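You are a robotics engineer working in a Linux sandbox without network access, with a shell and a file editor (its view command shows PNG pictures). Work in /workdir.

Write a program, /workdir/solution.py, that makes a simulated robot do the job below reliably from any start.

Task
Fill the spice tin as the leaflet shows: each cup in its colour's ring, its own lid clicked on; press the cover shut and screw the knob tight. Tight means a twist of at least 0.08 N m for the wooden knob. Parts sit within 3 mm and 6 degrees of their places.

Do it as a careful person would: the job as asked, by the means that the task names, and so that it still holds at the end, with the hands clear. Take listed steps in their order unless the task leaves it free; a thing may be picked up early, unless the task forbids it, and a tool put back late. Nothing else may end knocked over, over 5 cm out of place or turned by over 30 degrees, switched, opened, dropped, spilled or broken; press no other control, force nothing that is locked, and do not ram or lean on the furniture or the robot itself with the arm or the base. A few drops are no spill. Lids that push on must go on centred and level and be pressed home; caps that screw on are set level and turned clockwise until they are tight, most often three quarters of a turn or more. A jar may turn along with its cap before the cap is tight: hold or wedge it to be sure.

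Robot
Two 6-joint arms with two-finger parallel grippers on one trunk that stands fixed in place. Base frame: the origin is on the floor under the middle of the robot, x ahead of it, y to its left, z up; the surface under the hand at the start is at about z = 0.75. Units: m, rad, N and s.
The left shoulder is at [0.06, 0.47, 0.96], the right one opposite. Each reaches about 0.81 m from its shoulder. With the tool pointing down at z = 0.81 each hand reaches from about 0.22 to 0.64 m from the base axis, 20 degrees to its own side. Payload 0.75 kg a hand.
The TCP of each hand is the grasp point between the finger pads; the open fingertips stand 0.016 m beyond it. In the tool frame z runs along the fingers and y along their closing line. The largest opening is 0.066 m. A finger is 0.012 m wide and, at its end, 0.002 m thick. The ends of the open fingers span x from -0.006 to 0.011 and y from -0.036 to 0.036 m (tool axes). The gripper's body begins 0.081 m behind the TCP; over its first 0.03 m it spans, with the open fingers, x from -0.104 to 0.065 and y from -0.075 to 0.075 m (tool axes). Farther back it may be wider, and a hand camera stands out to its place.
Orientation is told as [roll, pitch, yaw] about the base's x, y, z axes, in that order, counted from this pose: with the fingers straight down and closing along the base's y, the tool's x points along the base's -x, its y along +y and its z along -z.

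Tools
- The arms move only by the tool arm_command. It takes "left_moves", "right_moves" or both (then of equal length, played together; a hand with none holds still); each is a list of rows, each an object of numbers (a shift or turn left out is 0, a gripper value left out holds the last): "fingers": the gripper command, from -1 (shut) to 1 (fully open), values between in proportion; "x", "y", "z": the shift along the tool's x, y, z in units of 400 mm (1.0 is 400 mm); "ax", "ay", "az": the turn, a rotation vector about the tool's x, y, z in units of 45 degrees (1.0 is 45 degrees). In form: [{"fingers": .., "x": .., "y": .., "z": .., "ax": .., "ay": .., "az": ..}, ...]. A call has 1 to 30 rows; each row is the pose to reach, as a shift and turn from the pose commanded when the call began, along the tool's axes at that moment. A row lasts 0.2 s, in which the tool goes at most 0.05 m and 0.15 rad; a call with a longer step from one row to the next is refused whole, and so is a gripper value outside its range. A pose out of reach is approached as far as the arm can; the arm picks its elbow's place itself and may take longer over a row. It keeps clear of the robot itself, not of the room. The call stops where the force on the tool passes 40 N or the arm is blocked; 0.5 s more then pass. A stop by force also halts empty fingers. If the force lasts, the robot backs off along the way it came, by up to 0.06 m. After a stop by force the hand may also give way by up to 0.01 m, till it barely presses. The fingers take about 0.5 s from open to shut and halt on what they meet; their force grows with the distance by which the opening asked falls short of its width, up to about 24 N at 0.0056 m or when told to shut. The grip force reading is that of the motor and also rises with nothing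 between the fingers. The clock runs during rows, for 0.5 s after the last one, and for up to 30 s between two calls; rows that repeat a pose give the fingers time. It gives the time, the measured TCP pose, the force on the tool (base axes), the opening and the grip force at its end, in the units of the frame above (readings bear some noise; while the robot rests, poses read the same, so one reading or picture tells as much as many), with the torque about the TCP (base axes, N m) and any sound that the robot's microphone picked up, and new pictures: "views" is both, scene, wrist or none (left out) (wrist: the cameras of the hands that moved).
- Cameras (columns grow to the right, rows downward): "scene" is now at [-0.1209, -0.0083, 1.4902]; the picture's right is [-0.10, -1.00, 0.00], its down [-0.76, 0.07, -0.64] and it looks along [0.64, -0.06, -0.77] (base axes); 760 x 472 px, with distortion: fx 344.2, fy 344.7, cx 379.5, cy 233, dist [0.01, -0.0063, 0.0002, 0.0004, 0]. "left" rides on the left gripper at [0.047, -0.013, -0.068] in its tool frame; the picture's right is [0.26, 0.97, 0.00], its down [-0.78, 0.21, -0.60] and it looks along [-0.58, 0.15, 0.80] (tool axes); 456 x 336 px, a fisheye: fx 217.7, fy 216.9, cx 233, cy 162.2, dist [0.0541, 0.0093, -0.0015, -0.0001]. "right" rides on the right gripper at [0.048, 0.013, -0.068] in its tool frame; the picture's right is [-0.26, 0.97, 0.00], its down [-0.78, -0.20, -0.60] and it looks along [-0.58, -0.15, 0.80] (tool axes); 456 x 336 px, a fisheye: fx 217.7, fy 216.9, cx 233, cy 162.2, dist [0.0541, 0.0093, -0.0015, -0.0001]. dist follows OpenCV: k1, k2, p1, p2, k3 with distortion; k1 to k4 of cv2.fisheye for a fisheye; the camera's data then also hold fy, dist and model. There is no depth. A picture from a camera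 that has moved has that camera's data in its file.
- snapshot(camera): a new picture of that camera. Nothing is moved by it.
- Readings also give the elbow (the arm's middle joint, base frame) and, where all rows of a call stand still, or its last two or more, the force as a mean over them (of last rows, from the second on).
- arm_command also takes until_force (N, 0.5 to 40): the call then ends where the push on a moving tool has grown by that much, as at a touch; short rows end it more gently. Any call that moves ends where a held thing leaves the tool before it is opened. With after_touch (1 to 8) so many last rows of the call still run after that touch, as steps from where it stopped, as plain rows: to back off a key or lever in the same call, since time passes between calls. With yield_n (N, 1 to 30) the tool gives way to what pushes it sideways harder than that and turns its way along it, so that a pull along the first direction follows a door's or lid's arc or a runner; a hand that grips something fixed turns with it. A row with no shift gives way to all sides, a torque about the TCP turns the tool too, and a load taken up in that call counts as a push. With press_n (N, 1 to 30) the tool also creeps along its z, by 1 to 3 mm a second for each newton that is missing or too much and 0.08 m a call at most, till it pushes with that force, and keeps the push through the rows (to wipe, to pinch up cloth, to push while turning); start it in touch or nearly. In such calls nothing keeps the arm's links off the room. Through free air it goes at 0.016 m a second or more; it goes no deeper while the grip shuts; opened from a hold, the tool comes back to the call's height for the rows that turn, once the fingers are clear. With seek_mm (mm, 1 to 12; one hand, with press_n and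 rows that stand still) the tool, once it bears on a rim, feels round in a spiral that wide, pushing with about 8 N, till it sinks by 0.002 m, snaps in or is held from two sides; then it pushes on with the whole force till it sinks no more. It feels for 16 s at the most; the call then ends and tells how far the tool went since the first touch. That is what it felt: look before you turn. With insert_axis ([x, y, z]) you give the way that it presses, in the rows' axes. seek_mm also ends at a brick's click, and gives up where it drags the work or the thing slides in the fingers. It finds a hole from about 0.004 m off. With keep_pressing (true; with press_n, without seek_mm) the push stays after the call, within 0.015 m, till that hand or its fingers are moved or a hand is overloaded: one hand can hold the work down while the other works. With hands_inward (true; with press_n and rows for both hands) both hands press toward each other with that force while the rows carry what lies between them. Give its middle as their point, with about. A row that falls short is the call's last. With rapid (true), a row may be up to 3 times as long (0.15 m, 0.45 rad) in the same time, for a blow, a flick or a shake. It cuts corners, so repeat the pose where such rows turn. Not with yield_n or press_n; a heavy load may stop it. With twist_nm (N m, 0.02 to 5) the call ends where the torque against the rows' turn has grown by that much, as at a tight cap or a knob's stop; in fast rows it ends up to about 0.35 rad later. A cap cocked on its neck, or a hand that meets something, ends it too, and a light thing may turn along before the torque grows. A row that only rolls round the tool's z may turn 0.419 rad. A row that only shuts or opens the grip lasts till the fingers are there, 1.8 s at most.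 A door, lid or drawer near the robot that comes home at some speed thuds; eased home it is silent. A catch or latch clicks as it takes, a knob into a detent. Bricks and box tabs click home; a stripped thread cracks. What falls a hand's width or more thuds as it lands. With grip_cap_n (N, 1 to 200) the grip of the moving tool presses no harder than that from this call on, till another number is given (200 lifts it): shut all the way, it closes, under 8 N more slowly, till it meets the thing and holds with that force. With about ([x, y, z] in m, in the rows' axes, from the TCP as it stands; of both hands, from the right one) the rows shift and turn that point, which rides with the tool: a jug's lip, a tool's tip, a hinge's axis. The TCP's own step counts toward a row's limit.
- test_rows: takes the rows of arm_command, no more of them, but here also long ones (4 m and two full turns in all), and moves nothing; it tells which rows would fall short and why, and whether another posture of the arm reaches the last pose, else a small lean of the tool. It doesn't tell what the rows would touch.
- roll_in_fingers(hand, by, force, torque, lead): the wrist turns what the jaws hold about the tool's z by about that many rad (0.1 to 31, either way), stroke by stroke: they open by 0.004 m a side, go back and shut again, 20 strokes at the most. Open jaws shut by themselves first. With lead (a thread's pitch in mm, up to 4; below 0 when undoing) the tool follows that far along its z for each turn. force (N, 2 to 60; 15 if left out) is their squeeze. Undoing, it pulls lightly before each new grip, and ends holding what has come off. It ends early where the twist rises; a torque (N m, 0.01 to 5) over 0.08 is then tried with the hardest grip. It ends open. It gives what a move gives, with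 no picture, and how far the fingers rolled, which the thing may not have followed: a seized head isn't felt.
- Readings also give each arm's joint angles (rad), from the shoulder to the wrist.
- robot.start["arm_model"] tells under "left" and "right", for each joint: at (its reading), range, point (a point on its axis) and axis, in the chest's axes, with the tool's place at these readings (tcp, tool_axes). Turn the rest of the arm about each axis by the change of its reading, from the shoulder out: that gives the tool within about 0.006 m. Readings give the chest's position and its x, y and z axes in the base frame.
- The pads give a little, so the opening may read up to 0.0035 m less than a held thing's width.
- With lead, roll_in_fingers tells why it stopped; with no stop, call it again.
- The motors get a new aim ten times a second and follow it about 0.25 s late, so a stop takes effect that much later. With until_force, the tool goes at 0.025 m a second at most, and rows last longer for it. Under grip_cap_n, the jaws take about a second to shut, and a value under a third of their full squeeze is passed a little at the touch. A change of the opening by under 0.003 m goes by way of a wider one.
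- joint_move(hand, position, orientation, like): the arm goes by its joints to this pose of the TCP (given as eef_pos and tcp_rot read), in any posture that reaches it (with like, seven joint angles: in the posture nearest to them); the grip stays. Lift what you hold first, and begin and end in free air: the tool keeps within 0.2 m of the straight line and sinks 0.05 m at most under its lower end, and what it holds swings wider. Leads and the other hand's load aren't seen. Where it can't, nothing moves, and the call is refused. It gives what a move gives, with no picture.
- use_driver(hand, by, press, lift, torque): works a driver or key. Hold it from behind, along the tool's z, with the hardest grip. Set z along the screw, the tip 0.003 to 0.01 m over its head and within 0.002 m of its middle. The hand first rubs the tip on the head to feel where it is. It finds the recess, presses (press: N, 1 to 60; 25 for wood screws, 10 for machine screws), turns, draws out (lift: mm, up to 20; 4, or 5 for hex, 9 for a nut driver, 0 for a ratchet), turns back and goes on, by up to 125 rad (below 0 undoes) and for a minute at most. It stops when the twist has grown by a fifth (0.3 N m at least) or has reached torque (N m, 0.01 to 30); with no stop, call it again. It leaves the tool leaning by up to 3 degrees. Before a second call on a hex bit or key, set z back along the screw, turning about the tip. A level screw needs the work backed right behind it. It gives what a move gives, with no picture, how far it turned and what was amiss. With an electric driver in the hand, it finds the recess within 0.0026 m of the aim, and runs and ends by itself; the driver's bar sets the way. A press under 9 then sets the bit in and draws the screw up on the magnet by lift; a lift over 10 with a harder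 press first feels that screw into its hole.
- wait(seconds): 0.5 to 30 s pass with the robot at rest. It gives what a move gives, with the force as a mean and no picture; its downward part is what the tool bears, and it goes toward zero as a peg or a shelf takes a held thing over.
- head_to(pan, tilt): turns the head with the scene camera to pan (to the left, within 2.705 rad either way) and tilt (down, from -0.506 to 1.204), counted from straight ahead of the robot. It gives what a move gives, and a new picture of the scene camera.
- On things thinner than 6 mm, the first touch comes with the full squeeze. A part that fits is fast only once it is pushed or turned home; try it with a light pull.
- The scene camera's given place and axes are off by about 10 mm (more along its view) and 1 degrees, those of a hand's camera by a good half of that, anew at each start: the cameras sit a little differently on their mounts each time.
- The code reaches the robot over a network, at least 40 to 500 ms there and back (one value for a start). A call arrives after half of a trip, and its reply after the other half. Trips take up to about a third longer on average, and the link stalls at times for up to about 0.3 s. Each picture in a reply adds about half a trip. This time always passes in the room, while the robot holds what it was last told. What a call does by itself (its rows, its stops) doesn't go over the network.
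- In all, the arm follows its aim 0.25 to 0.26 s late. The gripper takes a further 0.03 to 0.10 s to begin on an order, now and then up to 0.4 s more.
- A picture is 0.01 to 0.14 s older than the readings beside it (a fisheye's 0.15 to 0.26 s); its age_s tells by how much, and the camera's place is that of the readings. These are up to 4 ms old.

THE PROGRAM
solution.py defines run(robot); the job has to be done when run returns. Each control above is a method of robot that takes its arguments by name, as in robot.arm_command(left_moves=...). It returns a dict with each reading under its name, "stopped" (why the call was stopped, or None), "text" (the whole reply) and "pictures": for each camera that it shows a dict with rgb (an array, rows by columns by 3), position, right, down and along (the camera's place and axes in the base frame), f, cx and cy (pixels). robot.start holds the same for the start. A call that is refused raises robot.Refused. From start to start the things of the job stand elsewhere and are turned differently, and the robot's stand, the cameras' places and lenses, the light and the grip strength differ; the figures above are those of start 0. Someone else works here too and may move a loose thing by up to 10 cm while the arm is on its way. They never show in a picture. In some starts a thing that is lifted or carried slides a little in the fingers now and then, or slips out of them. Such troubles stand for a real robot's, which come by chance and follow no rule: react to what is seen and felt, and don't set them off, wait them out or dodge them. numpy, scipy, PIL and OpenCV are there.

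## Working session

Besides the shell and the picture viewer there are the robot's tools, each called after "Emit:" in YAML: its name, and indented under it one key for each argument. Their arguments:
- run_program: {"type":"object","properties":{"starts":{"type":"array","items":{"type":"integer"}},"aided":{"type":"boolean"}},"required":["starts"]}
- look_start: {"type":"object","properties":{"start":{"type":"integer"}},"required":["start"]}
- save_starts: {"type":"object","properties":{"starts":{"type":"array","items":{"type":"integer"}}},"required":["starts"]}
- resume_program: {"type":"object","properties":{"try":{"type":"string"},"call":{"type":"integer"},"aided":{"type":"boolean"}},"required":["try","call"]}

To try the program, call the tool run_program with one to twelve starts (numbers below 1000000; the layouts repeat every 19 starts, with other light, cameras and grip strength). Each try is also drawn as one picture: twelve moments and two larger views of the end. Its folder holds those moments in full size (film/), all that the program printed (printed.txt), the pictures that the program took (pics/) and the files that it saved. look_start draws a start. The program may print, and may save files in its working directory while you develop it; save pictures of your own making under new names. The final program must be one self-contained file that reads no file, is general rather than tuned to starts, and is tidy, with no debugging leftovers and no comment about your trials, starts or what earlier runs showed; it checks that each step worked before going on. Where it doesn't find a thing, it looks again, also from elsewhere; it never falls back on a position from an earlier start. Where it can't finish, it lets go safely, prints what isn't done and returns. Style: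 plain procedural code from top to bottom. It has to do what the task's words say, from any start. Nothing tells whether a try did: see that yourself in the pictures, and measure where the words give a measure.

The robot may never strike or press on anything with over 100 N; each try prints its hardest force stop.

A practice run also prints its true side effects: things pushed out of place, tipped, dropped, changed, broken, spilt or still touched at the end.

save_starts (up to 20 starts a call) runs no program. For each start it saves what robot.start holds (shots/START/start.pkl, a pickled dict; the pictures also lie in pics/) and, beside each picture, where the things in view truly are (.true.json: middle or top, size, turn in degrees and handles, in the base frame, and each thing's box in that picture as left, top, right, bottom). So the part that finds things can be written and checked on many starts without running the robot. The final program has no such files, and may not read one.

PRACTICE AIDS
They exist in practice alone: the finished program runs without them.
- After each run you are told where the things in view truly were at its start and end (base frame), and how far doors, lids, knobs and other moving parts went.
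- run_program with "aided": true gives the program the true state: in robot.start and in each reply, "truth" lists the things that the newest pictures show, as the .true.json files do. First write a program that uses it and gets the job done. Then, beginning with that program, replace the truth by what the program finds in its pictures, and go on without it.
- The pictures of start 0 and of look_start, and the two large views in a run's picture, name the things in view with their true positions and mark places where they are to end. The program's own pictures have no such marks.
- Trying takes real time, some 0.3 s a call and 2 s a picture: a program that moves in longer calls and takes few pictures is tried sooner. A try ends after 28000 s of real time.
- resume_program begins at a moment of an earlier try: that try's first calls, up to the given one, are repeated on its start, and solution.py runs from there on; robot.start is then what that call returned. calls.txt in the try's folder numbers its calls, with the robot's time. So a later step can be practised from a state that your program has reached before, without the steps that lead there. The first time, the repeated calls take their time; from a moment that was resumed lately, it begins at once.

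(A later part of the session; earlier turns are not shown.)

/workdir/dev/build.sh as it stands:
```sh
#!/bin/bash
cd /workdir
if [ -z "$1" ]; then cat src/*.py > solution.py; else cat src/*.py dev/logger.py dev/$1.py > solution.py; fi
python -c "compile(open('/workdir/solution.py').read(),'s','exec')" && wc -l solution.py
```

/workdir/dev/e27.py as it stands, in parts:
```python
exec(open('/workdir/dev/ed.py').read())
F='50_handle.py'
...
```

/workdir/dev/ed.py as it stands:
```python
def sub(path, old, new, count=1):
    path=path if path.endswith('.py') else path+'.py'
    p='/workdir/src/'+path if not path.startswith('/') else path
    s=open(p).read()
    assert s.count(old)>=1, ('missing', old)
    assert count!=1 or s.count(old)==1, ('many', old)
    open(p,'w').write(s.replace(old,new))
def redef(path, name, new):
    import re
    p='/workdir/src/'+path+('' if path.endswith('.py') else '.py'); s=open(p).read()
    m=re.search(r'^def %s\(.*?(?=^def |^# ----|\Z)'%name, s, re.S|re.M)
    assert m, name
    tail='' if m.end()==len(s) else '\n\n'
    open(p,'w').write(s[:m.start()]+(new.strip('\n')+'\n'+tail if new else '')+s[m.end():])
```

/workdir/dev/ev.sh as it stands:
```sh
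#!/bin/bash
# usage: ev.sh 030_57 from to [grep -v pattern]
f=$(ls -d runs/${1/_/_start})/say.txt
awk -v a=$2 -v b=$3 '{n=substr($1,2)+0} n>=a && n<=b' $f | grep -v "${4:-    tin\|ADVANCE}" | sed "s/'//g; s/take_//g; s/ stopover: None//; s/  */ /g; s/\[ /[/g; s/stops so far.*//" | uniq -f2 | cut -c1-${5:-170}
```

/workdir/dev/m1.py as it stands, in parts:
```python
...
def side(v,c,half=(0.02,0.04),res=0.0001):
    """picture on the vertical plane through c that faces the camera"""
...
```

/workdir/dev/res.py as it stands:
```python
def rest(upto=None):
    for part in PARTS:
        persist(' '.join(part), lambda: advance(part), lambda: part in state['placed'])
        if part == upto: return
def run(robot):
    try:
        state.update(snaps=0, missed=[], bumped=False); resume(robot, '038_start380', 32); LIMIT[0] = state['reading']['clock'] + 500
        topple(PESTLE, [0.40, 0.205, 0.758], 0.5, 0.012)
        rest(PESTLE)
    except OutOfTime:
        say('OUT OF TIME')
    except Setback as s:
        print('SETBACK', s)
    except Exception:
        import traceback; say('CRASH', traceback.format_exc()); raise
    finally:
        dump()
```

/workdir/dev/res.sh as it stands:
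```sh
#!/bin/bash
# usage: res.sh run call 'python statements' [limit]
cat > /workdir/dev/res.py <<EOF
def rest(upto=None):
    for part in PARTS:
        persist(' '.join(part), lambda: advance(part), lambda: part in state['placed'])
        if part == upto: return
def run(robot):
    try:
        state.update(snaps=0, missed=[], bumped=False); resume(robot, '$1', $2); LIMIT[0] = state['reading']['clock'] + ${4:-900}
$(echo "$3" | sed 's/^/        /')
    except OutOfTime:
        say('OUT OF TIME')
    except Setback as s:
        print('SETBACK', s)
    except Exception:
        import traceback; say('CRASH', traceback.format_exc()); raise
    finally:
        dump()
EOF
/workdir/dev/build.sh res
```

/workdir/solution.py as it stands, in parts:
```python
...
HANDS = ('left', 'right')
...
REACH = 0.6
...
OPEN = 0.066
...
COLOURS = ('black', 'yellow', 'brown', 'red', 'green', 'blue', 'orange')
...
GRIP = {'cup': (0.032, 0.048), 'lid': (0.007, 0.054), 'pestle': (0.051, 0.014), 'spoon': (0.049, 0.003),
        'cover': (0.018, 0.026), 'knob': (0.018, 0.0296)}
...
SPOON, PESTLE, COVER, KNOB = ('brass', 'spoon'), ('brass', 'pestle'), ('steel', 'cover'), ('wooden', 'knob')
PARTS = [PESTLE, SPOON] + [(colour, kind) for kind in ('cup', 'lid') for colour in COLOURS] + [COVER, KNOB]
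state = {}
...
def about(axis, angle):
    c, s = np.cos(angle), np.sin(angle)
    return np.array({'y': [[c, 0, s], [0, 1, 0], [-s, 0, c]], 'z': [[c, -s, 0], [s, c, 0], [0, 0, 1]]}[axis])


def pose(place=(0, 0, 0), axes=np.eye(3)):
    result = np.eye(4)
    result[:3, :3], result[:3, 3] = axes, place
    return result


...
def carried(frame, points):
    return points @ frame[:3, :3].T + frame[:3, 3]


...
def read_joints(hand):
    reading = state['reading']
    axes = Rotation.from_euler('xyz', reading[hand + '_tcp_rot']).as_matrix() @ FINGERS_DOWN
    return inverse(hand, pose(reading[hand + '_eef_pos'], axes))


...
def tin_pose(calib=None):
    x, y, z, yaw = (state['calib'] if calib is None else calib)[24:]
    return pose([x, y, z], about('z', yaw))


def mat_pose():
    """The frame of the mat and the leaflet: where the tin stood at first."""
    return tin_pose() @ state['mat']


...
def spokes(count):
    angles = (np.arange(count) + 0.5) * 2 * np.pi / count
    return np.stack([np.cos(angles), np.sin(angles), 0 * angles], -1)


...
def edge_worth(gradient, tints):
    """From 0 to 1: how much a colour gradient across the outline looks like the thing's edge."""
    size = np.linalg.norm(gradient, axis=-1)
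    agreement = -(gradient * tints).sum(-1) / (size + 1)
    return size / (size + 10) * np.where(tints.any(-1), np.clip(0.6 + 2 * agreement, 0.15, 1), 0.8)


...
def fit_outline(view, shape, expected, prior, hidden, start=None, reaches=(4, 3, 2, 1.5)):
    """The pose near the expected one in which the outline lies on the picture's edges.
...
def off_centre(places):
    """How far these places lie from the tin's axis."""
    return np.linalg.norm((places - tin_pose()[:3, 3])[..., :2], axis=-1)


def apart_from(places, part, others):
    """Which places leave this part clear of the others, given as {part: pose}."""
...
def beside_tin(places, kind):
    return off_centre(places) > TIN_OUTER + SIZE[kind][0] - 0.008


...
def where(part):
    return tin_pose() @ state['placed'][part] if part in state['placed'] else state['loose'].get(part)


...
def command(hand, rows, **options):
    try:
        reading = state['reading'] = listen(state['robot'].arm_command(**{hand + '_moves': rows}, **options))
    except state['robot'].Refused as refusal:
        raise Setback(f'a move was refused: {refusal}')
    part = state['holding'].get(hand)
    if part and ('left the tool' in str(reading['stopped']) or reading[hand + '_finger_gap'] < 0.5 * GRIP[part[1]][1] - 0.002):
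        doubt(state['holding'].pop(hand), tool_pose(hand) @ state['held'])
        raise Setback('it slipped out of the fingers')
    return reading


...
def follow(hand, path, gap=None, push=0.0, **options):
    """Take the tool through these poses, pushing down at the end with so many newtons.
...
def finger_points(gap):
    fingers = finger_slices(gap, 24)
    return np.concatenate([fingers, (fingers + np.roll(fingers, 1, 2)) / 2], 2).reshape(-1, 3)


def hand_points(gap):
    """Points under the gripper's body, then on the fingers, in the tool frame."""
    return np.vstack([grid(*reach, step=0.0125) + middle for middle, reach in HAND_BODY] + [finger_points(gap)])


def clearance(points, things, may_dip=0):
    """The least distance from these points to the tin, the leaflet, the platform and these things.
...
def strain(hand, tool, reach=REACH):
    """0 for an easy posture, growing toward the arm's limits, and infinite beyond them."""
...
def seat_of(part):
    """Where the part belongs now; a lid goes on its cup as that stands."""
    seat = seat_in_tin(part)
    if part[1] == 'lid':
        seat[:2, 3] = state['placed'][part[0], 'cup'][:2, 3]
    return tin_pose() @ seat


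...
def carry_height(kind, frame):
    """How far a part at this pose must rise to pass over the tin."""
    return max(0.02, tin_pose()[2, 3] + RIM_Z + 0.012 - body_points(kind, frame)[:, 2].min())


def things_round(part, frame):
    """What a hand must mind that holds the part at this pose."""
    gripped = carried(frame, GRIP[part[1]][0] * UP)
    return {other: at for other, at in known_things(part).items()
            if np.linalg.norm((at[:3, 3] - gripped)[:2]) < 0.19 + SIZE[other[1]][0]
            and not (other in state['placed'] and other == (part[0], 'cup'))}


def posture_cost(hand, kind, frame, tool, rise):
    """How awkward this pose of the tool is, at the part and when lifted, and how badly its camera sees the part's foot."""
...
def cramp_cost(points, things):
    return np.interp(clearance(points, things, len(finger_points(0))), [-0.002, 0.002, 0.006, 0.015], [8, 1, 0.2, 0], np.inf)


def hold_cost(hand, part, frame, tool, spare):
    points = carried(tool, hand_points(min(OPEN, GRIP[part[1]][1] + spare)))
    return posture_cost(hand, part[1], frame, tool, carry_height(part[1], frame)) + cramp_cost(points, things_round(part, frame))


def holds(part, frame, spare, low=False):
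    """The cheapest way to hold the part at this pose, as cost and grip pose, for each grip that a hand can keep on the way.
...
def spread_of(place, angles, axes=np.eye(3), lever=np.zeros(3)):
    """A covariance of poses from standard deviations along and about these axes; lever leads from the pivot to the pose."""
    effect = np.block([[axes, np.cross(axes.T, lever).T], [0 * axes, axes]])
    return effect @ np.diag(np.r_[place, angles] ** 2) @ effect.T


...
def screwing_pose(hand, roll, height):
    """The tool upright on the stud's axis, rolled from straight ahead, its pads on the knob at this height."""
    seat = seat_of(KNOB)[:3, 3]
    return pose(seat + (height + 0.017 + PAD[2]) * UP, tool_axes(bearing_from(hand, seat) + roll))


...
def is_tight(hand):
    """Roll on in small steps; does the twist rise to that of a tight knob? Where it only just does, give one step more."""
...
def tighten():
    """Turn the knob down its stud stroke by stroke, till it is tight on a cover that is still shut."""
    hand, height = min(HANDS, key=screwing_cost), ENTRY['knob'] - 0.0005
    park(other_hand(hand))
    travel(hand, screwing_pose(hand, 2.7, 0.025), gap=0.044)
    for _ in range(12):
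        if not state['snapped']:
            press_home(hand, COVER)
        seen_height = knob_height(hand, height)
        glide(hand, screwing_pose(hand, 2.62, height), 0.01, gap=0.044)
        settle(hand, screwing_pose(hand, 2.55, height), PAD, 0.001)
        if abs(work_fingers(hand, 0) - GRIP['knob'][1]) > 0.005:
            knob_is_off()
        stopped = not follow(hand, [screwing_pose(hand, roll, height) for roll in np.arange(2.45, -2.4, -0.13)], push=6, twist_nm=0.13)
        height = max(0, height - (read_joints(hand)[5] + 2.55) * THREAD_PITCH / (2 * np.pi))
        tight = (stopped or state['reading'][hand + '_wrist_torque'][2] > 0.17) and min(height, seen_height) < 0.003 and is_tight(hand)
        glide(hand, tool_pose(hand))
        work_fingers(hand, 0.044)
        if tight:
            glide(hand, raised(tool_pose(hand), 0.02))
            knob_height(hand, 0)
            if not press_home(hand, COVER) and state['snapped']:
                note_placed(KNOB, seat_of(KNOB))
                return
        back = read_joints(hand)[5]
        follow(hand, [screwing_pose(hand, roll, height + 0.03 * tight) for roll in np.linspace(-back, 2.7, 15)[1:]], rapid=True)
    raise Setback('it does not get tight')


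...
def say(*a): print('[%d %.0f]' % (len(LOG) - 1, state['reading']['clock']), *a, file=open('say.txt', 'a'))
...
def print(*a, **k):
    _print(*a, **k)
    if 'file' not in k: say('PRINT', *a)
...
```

```bash
cd /workdir; dev/ev.sh 043_391 51 400 "    tin\|ADVANCE\|guesses\|travel\|held seat" 150 | head -60
```

```text
[51 111] PLAN brass-pestle left 2.1 True 0 2.51 stopover [0.353 -0.146 0.766] 1.6
[53 116] locate brass-pestle False 0.00 0.21 moved [-5.8 7.2 -0. ] tilt [640.1 -768.3]
[53 116] PRINT brass pestle: it is not where it was
[63 136] EXAMINED brass-pestle [0.531 0.165 0.788] True 0.82 [0.516 0.21 0.759] tilt 0.01
[63 136] PLAN brass-pestle left 0.0 False 0 0.01
[65 141] locate brass-pestle True 0.88 0.94 0.88 moved [0.5 -0.1 0. ] tilt [4.3 4.5]
[68 146] grasped brass-pestle tool [518.4 207.1 822.8] F [1.13, -1.05, 4.12] T [0.09, 0.06, 0.11] gap 13.1
[70 148] in hand brass-pestle KEPT 0.67/0.56 44 slid [-1.8 -0.3 -0.4 5. -30. 0.1] near [-0.5 -0.6 -0.1 9.9 -5.7 -0.2] gap 13.1
[72 151] in hand brass-pestle KEPT 0.63/0.47 42 slid [-3.5 1.5 2.2 -20.7 -33.1 0.6] gap 13.1
[74 153] in hand brass-pestle KEPT 0.65/0.51 40 slid [-0.9 0.5 0. -7.9 -16.2 0.3] gap 13.1
[76 156] hover brass-pestle [-0.4 -0.1 20.8]
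[79 160] lowered brass-pestle [13.2, 10.8, -0.8] snapped False tool [354.9 110.7 826.6] F [0.6, -1.9, 4.8] T [0.09, 0.14, 0.02] gap 13.1
[83 165] SEATED brass-pestle 0.77 58 seat [0.6 0.3 0.1] tilt [-1.2 -2.4] snapped False
[83 165] PLAN brass-spoon left 0.4 False 1 0.36
[85 170] locate brass-spoon True 0.82 0.67 0.82 moved [0.6 0.6 -0. ] tilt [0.6 0.7]
[88 175] grasped brass-spoon tool [516.9 389.7 821.7] F [-1.06, -0.77, 3.04] T [0.07, -0.07, 0.04] gap 3.2
[90 177] in hand brass-spoon KEPT 0.62/0.60 36 slid [0.4 -1.7 -1.6 43.7 0.3 -5.5] near [0.4 -1.6 -1.3 41.4 0.4 -1. ] gap 3.2
[94 185] TOPPLED brass-spoon tilt 0.20475860984695887
[100 200] EXAMINED brass-spoon [0.516 0.381 0.788] True 0.66 [0.529 0.388 0.763] tilt 1.57
[100 200] PLAN brass-spoon left -1.7 True 1 3.06 stopover [0.292 0.145 0.763] 1.6
[103 215] locate brass-spoon True 0.56 0.56 moved [0.5 -0.5 0. ] tilt [776.3 -630.3]
[107 221] grasped brass-spoon tool [537.4 381.8 774.8] F [0.9, -0.26, 6.2] T [-0.05, 0.15, 0.15] gap 5.9
[109 223] in hand brass-spoon KEPT 0.56/0.59 24 slid [1.7 -0.2 0.8 -7.8 1.2 18.2] near [1.5 -0. 1. -8.2 0.1 13.2] gap 5.9
[112 233] in hand brass-spoon KEPT 0.67/0.66 29 slid [0.3 -0.3 -0.8 -5.2 -0.5 7.1] gap 5.9
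[117 241] set down tool [294.9 153.2 824. ] F [1.1, -0.1, -3.9] T [-0.08, 0.01, 0.03] gap 32.9
[117 241] PLAN brass-spoon left 0.8 True 0 2.50 stopover [0.247 0.139 0.759] 0.0
[120 252] locate brass-spoon True 0.57 0.57 moved [-0.1 -2.8 0. ] tilt [484.9 874.6]
[124 258] grasped brass-spoon tool [302.4 162.2 771.5] F [-5.64, 4.87, 7.82] T [0.05, -0.05, 0.04] gap 5.5
[126 260] in hand brass-spoon KEPT 0.91/0.91 10 slid [-1.1 0.2 0. -1.9 -0.5 1.3] near [-1.2 0.3 0.7 -8.1 -0.2 2.3] gap 5.9
[129 270] in hand brass-spoon KEPT 0.73/0.55 8 slid [0.4 -0.7 -3. -2.9 -299.8 2.2] gap 5.9
[134 278] set down tool [251.9 146.9 830.8] F [1.4, -0.9, -5.1] T [-0.01, -0.13, 0.07] gap 32.9
[134 278] PLAN brass-spoon left 0.4 False 1 0.60
[137 288] locate brass-spoon True 0.74 0.74 moved [0.3 1.6 0.4] tilt [5.4 4.5]
[140 292] grasped brass-spoon tool [245. 141.2 820. ] F [-0.14, -1.2, 4.14] T [0.13, -0.04, 0.03] gap 3.4
[142 294] in hand brass-spoon KEPT 0.76/0.74 44 slid [0. -1.3 1.2 34. -8.2 -6.4] near [0.1 -1.4 0.2 36.2 -2. -1.2] gap 3.2
[144 300] in hand brass-spoon KEPT 0.66/0.57 38 slid [0.1 -0.3 1.2 15.3 -6.7 1. ] gap 3.2
[146 302] in hand brass-spoon KEPT 0.62/0.47 36 slid [0.1 -0.5 0.9 16.6 -6.9 -1.7] gap 3.2
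[150 307] hover brass-spoon [-0.5 0.8 20.2]
[153 312] lowered brass-spoon [12.1, 7.3, -0.0] snapped False tool [354.9 -34.7 824.1] F [1.0, -0.2, 4.9] T [0.23, 0.1, 0.04] gap 3.2
[157 316] SEATED brass-spoon 0.62 36 seat [1.6 0.9 0. ] tilt [2.2 -0.8] snapped False
```

```bash
cd /workdir; dev/res.sh 038_start380 32 "topple(PESTLE, [0.40, 0.205, 0.758], 0.5, 0.012)
rest(PESTLE)" 500; grep "MAP" runs/038_start380/say.txt | cut -c1-30
```

```text
2074 solution.py
[32 70]  MAP brass-pestle [121
```

Emit:
resume_program:
  try: "038_start380"
  call: 32

```text
start 380: the program ran to its end; ended at 201 s after 73 calls; force stops 0; side effects: none; picture: runs/044_start380/film.png
truly, at the start (base frame, m): green spice cup middle [0.462, 0.377, 0.776], turned -63.0 degrees; brown spice cup middle [0.604, 0.342, 0.779], turned -73.0 degrees; yellow spice cup middle [0.49, 0.11, 0.779], turned -90.0 degrees; red spice cup middle [0.33, 0.11, 0.779], turned -90.0 degrees; blue spice cup middle [0.49, 0.29, 0.779], turned -90.0 degrees; orange spice cup middle [0.41, 0.11, 0.779], turned -90.0 degrees; black spice cup middle [0.46, 0.182, 0.779], turned 34.0 degrees; brass spice spoon middle [0.57, 0.29, 0.786], turned -90.0 degrees; brass pestle middle [0.57, 0.11, 0.787], turned -90.0 degrees; green cup lid middle [0.304, -0.283, 0.764], turned -176.0 degrees; brown cup lid middle [0.33, 0.2, 0.764], turned -90.0 degrees; yellow cup lid middle [0.325, -0.49, 0.762], turned -28.0 degrees; red cup lid middle [0.33, -0.36, 0.764], turned -90.0 degrees; blue cup lid middle [0.314, 0.325, 0.764], turned -169.0 degrees; orange cup lid middle [0.451, -0.211, 0.764], turned 9.0 degrees; black cup lid middle [0.57, 0.2, 0.764], turned -90.0 degrees
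truly, at the end (base frame, m): green spice cup middle [0.462, 0.377, 0.776], turned -63.0 degrees; brown spice cup middle [0.604, 0.342, 0.779], turned -73.0 degrees; yellow spice cup middle [0.49, 0.11, 0.779], turned -90.0 degrees; red spice cup middle [0.33, 0.11, 0.779], turned -90.0 degrees; blue spice cup middle [0.49, 0.29, 0.779], turned -90.0 degrees; orange spice cup middle [0.41, 0.11, 0.779], turned -90.0 degrees; black spice cup middle [0.472, 0.177, 0.779], turned 45.0 degrees; brass spice spoon middle [0.57, 0.29, 0.786], turned -90.0 degrees; brass pestle middle [0.407, 0.014, 0.791], turned 76.0 degrees; green cup lid middle [0.304, -0.283, 0.764], turned -176.0 degrees; brown cup lid middle [0.33, 0.2, 0.764], turned -90.0 degrees; yellow cup lid middle [0.325, -0.49, 0.762], turned -28.0 degrees; red cup lid middle [0.33, -0.36, 0.764], turned -90.0 degrees; blue cup lid middle [0.314, 0.325, 0.764], turned -169.0 degrees; orange cup lid middle [0.451, -0.211, 0.764], turned 9.0 degrees; black cup lid middle [0.57, 0.2, 0.764], turned -90.0 degrees
```

```bash
cd /workdir; dev/ev.sh 044_380 41 400 "    tin\|ADVANCE\|guesses\|travel\|held seat" 150 | head -50
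```

```text
[44 89] TOPPLED brass-pestle tilt 0.5019631886589176
[50 101] EXAMINED brass-pestle [0.398 0.205 0.788] True 0.78 [0.374 0.197 0.766] tilt 1.57
[50 101] PLAN brass-pestle left 1.6 True 0 0.73 stopover [0.321 -0.001 0.766] 1.6
[52 110] locate brass-pestle True 0.75 0.75 moved [0.3 -0.3 0.1] tilt [620. -784.6]
[56 115] grasped brass-pestle tool [386.3 180.9 774.5] F [-1.3, 2.13, 6.77] T [0.02, -0.12, 0.01] gap 12.5
[58 117] in hand brass-pestle KEPT 0.64/0.51 25 slid [-2.3 -0. 1.7 -0.2 7.3 1.8] near [-2. 0.5 1.7 3.4 2.6 14.1] gap 12.5
[60 122] in hand brass-pestle NEW 0.56/0.33 24 slid [-0.9 -0.3 0.1 -0.7 1.6 -24. ] gap 12.5
[65 130] set down tool [303.5 1.1 824.4] F [-0.4, -0.9, -4.2] T [-0.06, -0.07, -0.08] gap 28.6
[65 130] PLAN brass-pestle right -0.8 True 0 1.45 stopover [0.322 -0.191 0.758] 0.0
[69 147] locate brass-pestle True 0.72 0.72 moved [-1.1 2.7 -0.3] tilt [-1000. 7.5]
[74 154] grasped brass-pestle tool [295.3 3.2 775. ] F [-0.76, 0.28, 5.82] T [-0.12, 0.03, -0.14] gap 12.5
[76 155] in hand brass-pestle KEPT 0.76/0.63 45 slid [-0.3 -1. 1.7 24.8 -31.5 23.6] near [0.5 -0.2 3.2 19. -4.9 8. ] gap 12.5
[78 161] in hand brass-pestle NEW 0.85/0.62 52 slid [-1.1 -0.5 -1.9 9.4 -36.1 5.8] gap 12.5
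[83 168] set down tool [329.4 -200. 832.5] F [5.8, 2.9, -4.4] T [0.04, -0.13, -0.03] gap 27.4
[83 168] PLAN brass-pestle right 0.4 False 0 0.33
[85 173] locate brass-pestle True 0.88 0.88 moved [0.3 0.5 -0.3] tilt [-0.8 -0.5]
[88 178] grasped brass-pestle tool [320.8 -188.6 821.4] F [-0.27, 0.51, 4.54] T [-0.02, -0.06, 0.02] gap 12.9
[90 179] in hand brass-pestle KEPT 0.83/0.78 59 slid [-1.9 -1.4 2.1 19.1 -22.5 -9.1] near [0.6 -1. -0.1 20.3 2.3 -3.6] gap 12.9
[93 188] in hand brass-pestle KEPT 0.82/0.67 60 slid [-2. -0.4 2.4 2. -14.7 -2.1] gap 12.9
[95 190] in hand brass-pestle KEPT 0.92/0.81 66 slid [-1.9 -0.5 1.9 2.3 -20.3 -2.6] gap 12.9
[98 193] hover brass-pestle [0.5 0.2 21.9]
[101 197] lowered brass-pestle [12.0, 6.1, 0.2] snapped False tool [400. 12. 825.] F [1.0, -0.1, 8.7] T [-0.01, 0.07, -0.06] gap 12.9
[105 201] SEATED brass-pestle 0.74 59 seat [-0.2 0.1 0. ] tilt [-2.9 -1.2] snapped False
```

```bash
cd /workdir; cp -r src dev/src_v9; python - <<'EOF'
import re,glob
for f in sorted(glob.glob('runs/03[58]_*/say.txt')):
    L=open(f).read().split('\n'); out=[]
    for i,l in enumerate(L):
        if 'PRESSED steel-cover' in l:
            n=int(l[1:].split()[0]); ev=[(int(k[1:].split()[0])-n, 'snap' if 'snap' in k else 'pop' if 'pop' in k else 'STOP') for k in L[max(0,i-8):i] if ' ! ' in k and int(k[1:].split()[0])>n-13 and 'torque grew' not in k]
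            out.append((l.split()[-1],ev))
    print(f[5:17],out)
EOF
dev/build.sh; python - <<'EOF'
import ast,collections
src=open('/workdir/solution.py').read(); t=ast.parse(src)
used=collections.Counter(n.id for n in ast.walk(t) if isinstance(n,ast.Name) and isinstance(n.ctx,ast.Load))
defs=[n.name for n in t.body if isinstance(n,(ast.FunctionDef,ast.ClassDef))]+[x.id for n in t.body if isinstance(n,ast.Assign) for x in ast.walk(n.targets[0]) if isinstance(x,ast.Name)]
print('unused',[d for d in defs if not used[d]], 'dups',[d for d,c in collections.Counter(defs).items() if c>1])
for f in t.body:
    if isinstance(f,ast.FunctionDef):
        st={n.id for n in ast.walk(f) if isinstance(n,ast.Name) and isinstance(n.ctx,ast.Store)}|{a.arg for a in f.args.args}
        ld={n.id for n in ast.walk(f) if isinstance(n,ast.Name) and isinstance(n.ctx,ast.Load)}
        if st-ld-{'_'}: print(f.name,st-ld-{'_'})
print(sorted(((len(l),i+1) for i,l in enumerate(src.split('\n')) if len(l)>125),reverse=True))
EOF
```

```text
035_start190 [('True', [(-8, 'snap')]), ('True', [])]
035_start191 [('True', [(-8, 'snap')]), ('True', [(-10, 'pop'), (-2, 'snap')]), ('True', [])]
035_start192 [('True', [(-8, 'snap')]), ('True', [])]
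035_start193 [('True', [(-8, 'snap')]), ('True', [(-9, 'pop'), (-2, 'snap')]), ('True', [])]
035_start195 [('True', [(-8, 'snap')])]
035_start196 [('True', [(-2, 'snap')]), ('True', [])]
035_start197 [('True', [(-7, 'snap')]), ('True', [])]
035_start198 [('True', [(-2, 'snap')]), ('True', [])]
035_start199 [('True', [(-2, 'snap')]), ('True', [])]
035_start200 [('True', [(-8, 'snap')]), ('True', [])]
035_start201 []
035_start205 [('True', [(-2, 'snap')]), ('True', [(-9, 'pop'), (-2, 'snap')]), ('True', [(-11, 'pop'), (-2, 'snap')]), ('True', [])]
038_start380 [('True', [(-8, 'snap')]), ('True', [(-11, 'pop'), (-2, 'snap')]), ('True', [])]
038_start384 [('True', [(-8, 'snap')]), ('True', [])]
038_start385 [('True', [(-8, 'snap'), (-2, 'STOP')]), ('True', [])]
038_start386 [('True', [(-7, 'snap')]), ('True', [])]
038_start391 [('True', [(-7, 'snap')]), ('True', [])]
038_start392 [('True', [(-8, 'snap')]), ('True', [])]
038_start393 [('True', [(-2, 'snap')]), ('True', [])]
038_start394 [('True', [(-8, 'snap')]), ('True', [])]
038_start395 [('True', [(-8, 'snap')]), ('True', [])]
038_start396 [('True', [(-8, 'snap'), (-2, 'STOP')]), ('True', [(-10, 'pop'), (-2, 'snap')]), ('True', [])]
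038_start397 [('True', [(-2, 'snap')]), ('True', [])]
038_start398 [('True', [(-8, 'snap')]), ('True', [])]
1934 solution.py
unused ['run'] dups []
nothing_hidden {'eye'}
rings_outline {'eye'}
[(135, 1786), (135, 1784), (135, 1161), (134, 1829), (134, 1346), (134, 803), (133, 1929), (133, 665), (132, 1404), (131, 1926), (131, 1449), (129, 1310), (129, 1082), (129, 626), (128, 1796), (128, 1039), (128, 366), (127, 1635), (127, 1466), (127, 1135), (127, 846), (127, 438), (126, 1446), (126, 713)]
```

```bash
cd /workdir; awk 'length>124 {print FILENAME":"FNR": "$0}' src/*.py
```

```text
src/20_vision.py:150:     return np.hstack([carried(frame, rows[:, :3]), rows[:, 3:6] @ frame[:3, :3].T, rows[:, 6:9] @ frame[:3, :3].T, rows[:, 9:]])
src/20_vision.py:222:     worth = edge_worth(gradient, rows[:, 9:]) * ((gradient ** 2).sum(-1) / ((rightward ** 2 + downward ** 2).sum(-1) + 1)) ** 2
src/25_things.py:101:     local = np.stack(np.meshgrid(np.arange(-0.192, 0.34, 0.004), np.arange(-0.66, 0.54, 0.004), [0], indexing='ij'), -1)[:, :, 0]
src/25_things.py:140:     cells = np.unique((places[likely] / (0.2 * (eye[2] - tin_pose()[2, 3]) + 0.015)).round(), axis=0, return_inverse=True)[1].ravel()
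src/25_things.py:188:     first = {part: joint_scores(masked, part, upright(part[1]), places, free & beside_tin(places, part[1])) for part in PARTS}
src/28_tin.py:45:     outlines = {part: moved_outline(shape_of(part), frame, eye)[::2] for part, frame in placed.items() if part[0] in COLOURS}
src/28_tin.py:81:         seen, _, share, count = fit_outline(view, tin_outline, start, np.diag([0.003, 0.003, 0.001, 0.005, 0.005, 0.05]) ** 2, hidden)
src/30_motion.py:37:     if part and ('left the tool' in str(reading['stopped']) or reading[hand + '_finger_gap'] < 0.5 * GRIP[part[1]][1] - 0.002):
src/36_grips.py:18:     """The tool's pose in the frame of the part that it holds. In the low grip the fingertips end just short of its far side."""
src/36_grips.py:56:     return np.interp(clearance(points, things, len(finger_points(0))), [-0.002, 0.002, 0.006, 0.015], [8, 1, 0.2, 0], np.inf)
src/36_grips.py:61:     return posture_cost(hand, part[1], frame, tool, carry_height(part[1], frame)) + cramp_cost(points, things_round(part, frame))
src/36_grips.py:114:         turns += [about('z', yaw) @ about('y', np.pi / 2) @ about('z', np.pi / 2) for yaw in np.radians(np.arange(0, 360, 60))]
src/36_grips.py:140:     return dict(key=key, cost=ways[key][0], taking=ways[key][1], leaving=leaving[best][key][1], stopover=goals[best] if best else None)
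src/50_handle.py:51:     """Fit this outline of a part that rests on something. A standing part counts as leaning only if that fits clearly better."""
src/50_handle.py:87:     """The held part's pose as the picture shows it, or None. Unless it was bumped, it counts as slid only if that fits far better."""
src/50_handle.py:92:         stayed, _, kept, _ = fit_outline(view, shape, expected, spread_of([0.0001] * 3, [0.002] * 3), hidden, reaches=(1.5,))
src/50_handle.py:145:         if np.linalg.norm((seen - expected)[:3, 3]) < 0.012 and hold_cost(hand, part, seen, seen @ grip, 0.014) < leg['cost'] + 0.8:
src/50_handle.py:152:     """Go down from over the part, for the low grip as far as the mat, shut the fingers on it and check that they hold it."""
src/50_handle.py:187:     """Carry the held part over the goal with about this grip, a round part turned as suits the way it lies in the fingers."""
src/50_handle.py:190:     tools = {spin: planned @ pose(axes=about('z', spin)) @ to_tool for spin in ([0] if part == SPOON else np.arange(-6, 7) * 0.05)}
src/50_handle.py:207:     """Lower the held part from over the goal till it stands there, which it does with the tool at the target, and leave it."""
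src/55_search.py:23:     regions = ((wanted & free & beside_tin(places, kind) & apart_from(places, part, others), True), (wanted & inside, False))
src/60_job.py:16:     if cramp_cost(carried(target, hand_points(min(OPEN, GRIP[part[1]][1] + 0.006))), things_round(part, seat_of(part))) > 6 \
src/60_job.py:42:     for attempt, aside in enumerate([np.zeros(3)] * 2 + list(spokes(4)[[0, 2, 1, 3]] * (0.001 if hidden_by_hole else 0.0018))):
src/60_job.py:191:         stopped = not follow(hand, [screwing_pose(hand, roll, height) for roll in np.arange(2.45, -2.4, -0.13)], push=6, twist_nm=0.13)
src/60_job.py:193:         tight = (stopped or state['reading'][hand + '_wrist_torque'][2] > 0.17) and min(height, seen_height) < 0.003 and is_tight(hand)
src/60_job.py:203:         follow(hand, [screwing_pose(hand, roll, height + 0.03 * tight) for roll in np.linspace(-back, 2.7, 15)[1:]], rapid=True)
src/60_job.py:236:             cost += min(map(screwing_cost, HANDS)) + min((way[0] for way in holds(KNOB, where(KNOB), 0.014).values()), default=np.inf)
src/60_job.py:333:         persist("tin's return", lambda: slide_tin((mat_pose() - tin_pose())[:3, 3]), lambda: off_centre(mat_pose()[:3, 3]) < 0.016)
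src/60_job.py:336:         print(f"Not finished: {setback}. Still to do: {', '.join(' '.join(part) for part in PARTS if part not in state['placed'])}.")
```

```bash
cd /workdir; cat > /tmp/e.py <<'EOF'
exec(open('/workdir/dev/ed.py').read())
sub('20_vision',"""    return np.hstack([carried(frame, rows[:, :3]), rows[:, 3:6] @ frame[:3, :3].T, rows[:, 6:9] @ frame[:3, :3].T, rows[:, 9:]])""",
"""    return np.hstack([carried(frame, rows[:, :3]), rows[:, 3:6] @ frame[:3, :3].T,
                      rows[:, 6:9] @ frame[:3, :3].T, rows[:, 9:]])""")
sub('20_vision',"""    worth = edge_worth(gradient, rows[:, 9:]) * ((gradient ** 2).sum(-1) / ((rightward ** 2 + downward ** 2).sum(-1) + 1)) ** 2""",
"""    squareness = (gradient ** 2).sum(-1) / ((rightward ** 2 + downward ** 2).sum(-1) + 1)
    worth = edge_worth(gradient, rows[:, 9:]) * squareness ** 2""")
sub('25_things',"""    local = np.stack(np.meshgrid(np.arange(-0.192, 0.34, 0.004), np.arange(-0.66, 0.54, 0.004), [0], indexing='ij'), -1)[:, :, 0]""",
"""    ticks = np.arange(-0.192, 0.34, 0.004), np.arange(-0.66, 0.54, 0.004), [0]
    local = np.stack(np.meshgrid(*ticks, indexing='ij'), -1)[:, :, 0]""")
sub('25_things',"""    cells = np.unique((places[likely] / (0.2 * (eye[2] - tin_pose()[2, 3]) + 0.015)).round(), axis=0, return_inverse=True)[1].ravel()""",
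"""    cell_size = 0.2 * (eye[2] - tin_pose()[2, 3]) + 0.015
    cells = np.unique((places[likely] / cell_size).round(), axis=0, return_inverse=True)[1].ravel()""")
sub('25_things',"""places, free & beside_tin(places, part[1])) for part in PARTS}""","""places, free & beside_tin(places, part[1]))
             for part in PARTS}""")
sub('28_tin',"""frame, eye)[::2] for part, frame in placed.items() if part[0] in COLOURS}""","""frame, eye)[::2]
                for part, frame in placed.items() if part[0] in COLOURS}""")
sub('28_tin',"""        seen, _, share, count = fit_outline(view, tin_outline, start, np.diag([0.003, 0.003, 0.001, 0.005, 0.005, 0.05]) ** 2, hidden)""",
"""        prior = np.diag([0.003, 0.003, 0.001, 0.005, 0.005, 0.05]) ** 2
        seen, _, share, count = fit_outline(view, tin_outline, start, prior, hidden)""")
sub('30_motion',"""    part = state['holding'].get(hand)
    if part and ('left the tool' in str(reading['stopped']) or reading[hand + '_finger_gap'] < 0.5 * GRIP[part[1]][1] - 0.002):""",
"""    part, gap = state['holding'].get(hand), reading[hand + '_finger_gap']
    if part and ('left the tool' in str(reading['stopped']) or gap < 0.5 * GRIP[part[1]][1] - 0.002):""")
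sub('36_grips',"""The tool's pose in the frame of the part that it holds. In the low grip the fingertips end just short of its far side.""",
"""The tool's pose in the frame of the part that it holds. The low grip ends just short of the part's far side.""")
sub('36_grips',"""    return np.interp(clearance(points, things, len(finger_points(0))), [-0.002, 0.002, 0.006, 0.015], [8, 1, 0.2, 0], np.inf)""",
"""    room = clearance(points, things, len(finger_points(0)))
    return np.interp(room, [-0.002, 0.002, 0.006, 0.015], [8, 1, 0.2, 0], np.inf)""")
sub('36_grips',"""    return posture_cost(hand, part[1], frame, tool, carry_height(part[1], frame)) + cramp_cost(points, things_round(part, frame))""",
"""    return (posture_cost(hand, part[1], frame, tool, carry_height(part[1], frame))
            + cramp_cost(points, things_round(part, frame)))""")
sub('36_grips',"""        turns += [about('z', yaw) @ about('y', np.pi / 2) @ about('z', np.pi / 2) for yaw in np.radians(np.arange(0, 360, 60))]""",
"""        lying = about('y', np.pi / 2) @ about('z', np.pi / 2)
        turns += [about('z', yaw) @ lying for yaw in np.radians(np.arange(0, 360, 60))]""")
sub('36_grips',"""leaving=leaving[best][key][1], stopover=goals[best] if best else None)""","""leaving=leaving[best][key][1],
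                stopover=goals[best] if best else None)""")
sub('50_handle',"""Fit this outline of a part that rests on something. A standing part counts as leaning only if that fits clearly better.""",
"""Fit this outline of a resting part. A standing part counts as leaning only if that fits clearly better.""")
sub('50_handle',"""The held part's pose as the picture shows it, or None. Unless it was bumped, it counts as slid only if that fits far better.""",
"""The held part's pose in the picture, or None. Unless it was bumped, it counts as slid only if that fits far better.""")
sub('50_handle',"""        stayed, _, kept, _ = fit_outline(view, shape, expected, spread_of([0.0001] * 3, [0.002] * 3), hidden, reaches=(1.5,))""",
"""        prior = spread_of([0.0001] * 3, [0.002] * 3)
        stayed, _, kept, _ = fit_outline(view, shape, expected, prior, hidden, reaches=(1.5,))""")
sub('50_handle',"""        if np.linalg.norm((seen - expected)[:3, 3]) < 0.012 and hold_cost(hand, part, seen, seen @ grip, 0.014) < leg['cost'] + 0.8:""",
"""        moved = np.linalg.norm((seen - expected)[:3, 3])
        if moved < 0.012 and hold_cost(hand, part, seen, seen @ grip, 0.014) < leg['cost'] + 0.8:""")
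sub('50_handle',"""Go down from over the part, for the low grip as far as the mat, shut the fingers on it and check that they hold it.""",
"""Go down to the part, for the low grip as far as the mat, shut the fingers on it and check that they hold it.""")
sub('50_handle',"""a round part turned as suits the way it lies in the fingers.""","""a round part turned as suits its lie in the fingers.""")
sub('50_handle',"""    tools = {spin: planned @ pose(axes=about('z', spin)) @ to_tool for spin in ([0] if part == SPOON else np.arange(-6, 7) * 0.05)}""",
"""    spins = [0] if part == SPOON else np.arange(-6, 7) * 0.05
    tools = {spin: planned @ pose(axes=about('z', spin)) @ to_tool for spin in spins}""")
sub('50_handle',"""Lower the held part from over the goal till it stands there, which it does with the tool at the target, and leave it.""",
"""Lower the held part till it stands at the goal, which it does with the tool at the target, and leave it.""")
sub('55_search',"""apart_from(places, part, others), True), (wanted & inside, False))""","""apart_from(places, part, others), True),
               (wanted & inside, False))""")
sub('60_job',"""    if cramp_cost(carried(target, hand_points(min(OPEN, GRIP[part[1]][1] + 0.006))), things_round(part, seat_of(part))) > 6 \\
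            or strain(hand, target, REACH + 0.005) == np.inf:""",
"""    points = carried(target, hand_points(min(OPEN, GRIP[part[1]][1] + 0.006)))
    if cramp_cost(points, things_round(part, seat_of(part))) > 6 or strain(hand, target, REACH + 0.005) == np.inf:""")
sub('60_job',"""    for attempt, aside in enumerate([np.zeros(3)] * 2 + list(spokes(4)[[0, 2, 1, 3]] * (0.001 if hidden_by_hole else 0.0018))):""",
"""    asides = [np.zeros(3)] * 2 + list(spokes(4)[[0, 2, 1, 3]] * (0.001 if hidden_by_hole else 0.0018))
    for attempt, aside in enumerate(asides):""")
sub('60_job',"""        stopped = not follow(hand, [screwing_pose(hand, roll, height) for roll in np.arange(2.45, -2.4, -0.13)], push=6, twist_nm=0.13)""",
"""        stroke = [screwing_pose(hand, roll, height) for roll in np.arange(2.45, -2.4, -0.13)]
        resisted = not follow(hand, stroke, push=6, twist_nm=0.13) or state['reading'][hand + '_wrist_torque'][2] > 0.17""")
sub('60_job',"""        tight = (stopped or state['reading'][hand + '_wrist_torque'][2] > 0.17) and min(height, seen_height) < 0.003 and is_tight(hand)""",
"""        tight = resisted and min(height, seen_height) < 0.003 and is_tight(hand)""")
sub('60_job',"""        back = read_joints(hand)[5]
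        follow(hand, [screwing_pose(hand, roll, height + 0.03 * tight) for roll in np.linspace(-back, 2.7, 15)[1:]], rapid=True)""",
"""        back = np.linspace(-read_joints(hand)[5], 2.7, 15)[1:]
        follow(hand, [screwing_pose(hand, roll, height + 0.03 * tight) for roll in back], rapid=True)""")
sub('60_job',"""            cost += min(map(screwing_cost, HANDS)) + min((way[0] for way in holds(KNOB, where(KNOB), 0.014).values()), default=np.inf)""",
"""            cost += min(map(screwing_cost, HANDS))
            cost += min((way[0] for way in holds(KNOB, where(KNOB), 0.014).values()), default=np.inf)""")
sub('60_job',"""[:3, 3]), lambda: off_centre(mat_pose()[:3, 3]) < 0.016)""","""[:3, 3]),
                lambda: off_centre(mat_pose()[:3, 3]) < 0.016)""")
sub('60_job',"""        print(f"Not finished: {setback}. Still to do: {', '.join(' '.join(part) for part in PARTS if part not in state['placed'])}.")""",
"""        missing = [' '.join(part) for part in PARTS if part not in state['placed']]
        print(f"Not finished: {setback}. Parts not in place: {', '.join(missing) or 'none'}.")""")
EOF
python /tmp/e.py; dev/build.sh; awk 'length>124' solution.py | wc -l; grep -n -i -E "open\(|pickle|imwrite|truth|start [0-9]|trial|debug|TODO" solution.py; grep -n "^#" solution.py | cut -c1-140 | tail -22
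```

```text
1954 solution.py
1
55:# The same for the low grip by which a part that has fallen over can be picked up.
58:# How far over its seat a part can first touch what it goes in or on.
60:# What a part that is dropped over the tin comes to lie on.
62:# The knob's pitch, and the twist read when it is tight: the wrist's own friction and well over 0.08 N m.
66:# The sleeves in which the pestle and the spoon stand at first: inner and outer radius, and height.
68:# The spoon's bowl is a dish: its profile, the squeezed axes that make it oval, and the middle of its rim.
81:# ---------------------------------------------------------------- poses and the arm's kinematics
168:# ---------------------------------------------------------------- calibration
169:# state['calib'] holds, for each arm, six joint offsets and six errors of the camera's mount, then the tin's x, y, z, yaw.
219:# ---------------------------------------------------------------- cameras
281:# ---------------------------------------------------------------- outlines of things
282:# An outline has a row for each point: place, direction of the edge, direction away from the thing, the thing's tint.
379:# ---------------------------------------------------------------- fitting outlines to a picture
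530:# ---------------------------------------------------------------- finding things
819:# ---------------------------------------------------------------- moving the arms
942:# ---------------------------------------------------------------- planning
1175:# ---------------------------------------------------------------- looking round
1273:# ---------------------------------------------------------------- taking and leaving things
1490:# ---------------------------------------------------------------- searching for a part
1611:# ---------------------------------------------------------------- putting parts into the tin
1732:# ---------------------------------------------------------------- the knob
1853:# ---------------------------------------------------------------- the job
```

```bash
cd /workdir; dev/build.sh; wc -l solution.py; python3 -m py_compile solution.py && echo ok; ls runs | tail -3
```

```text
1954 solution.py
1954 solution.py
ok
042_start391
043_start391
044_start380
```

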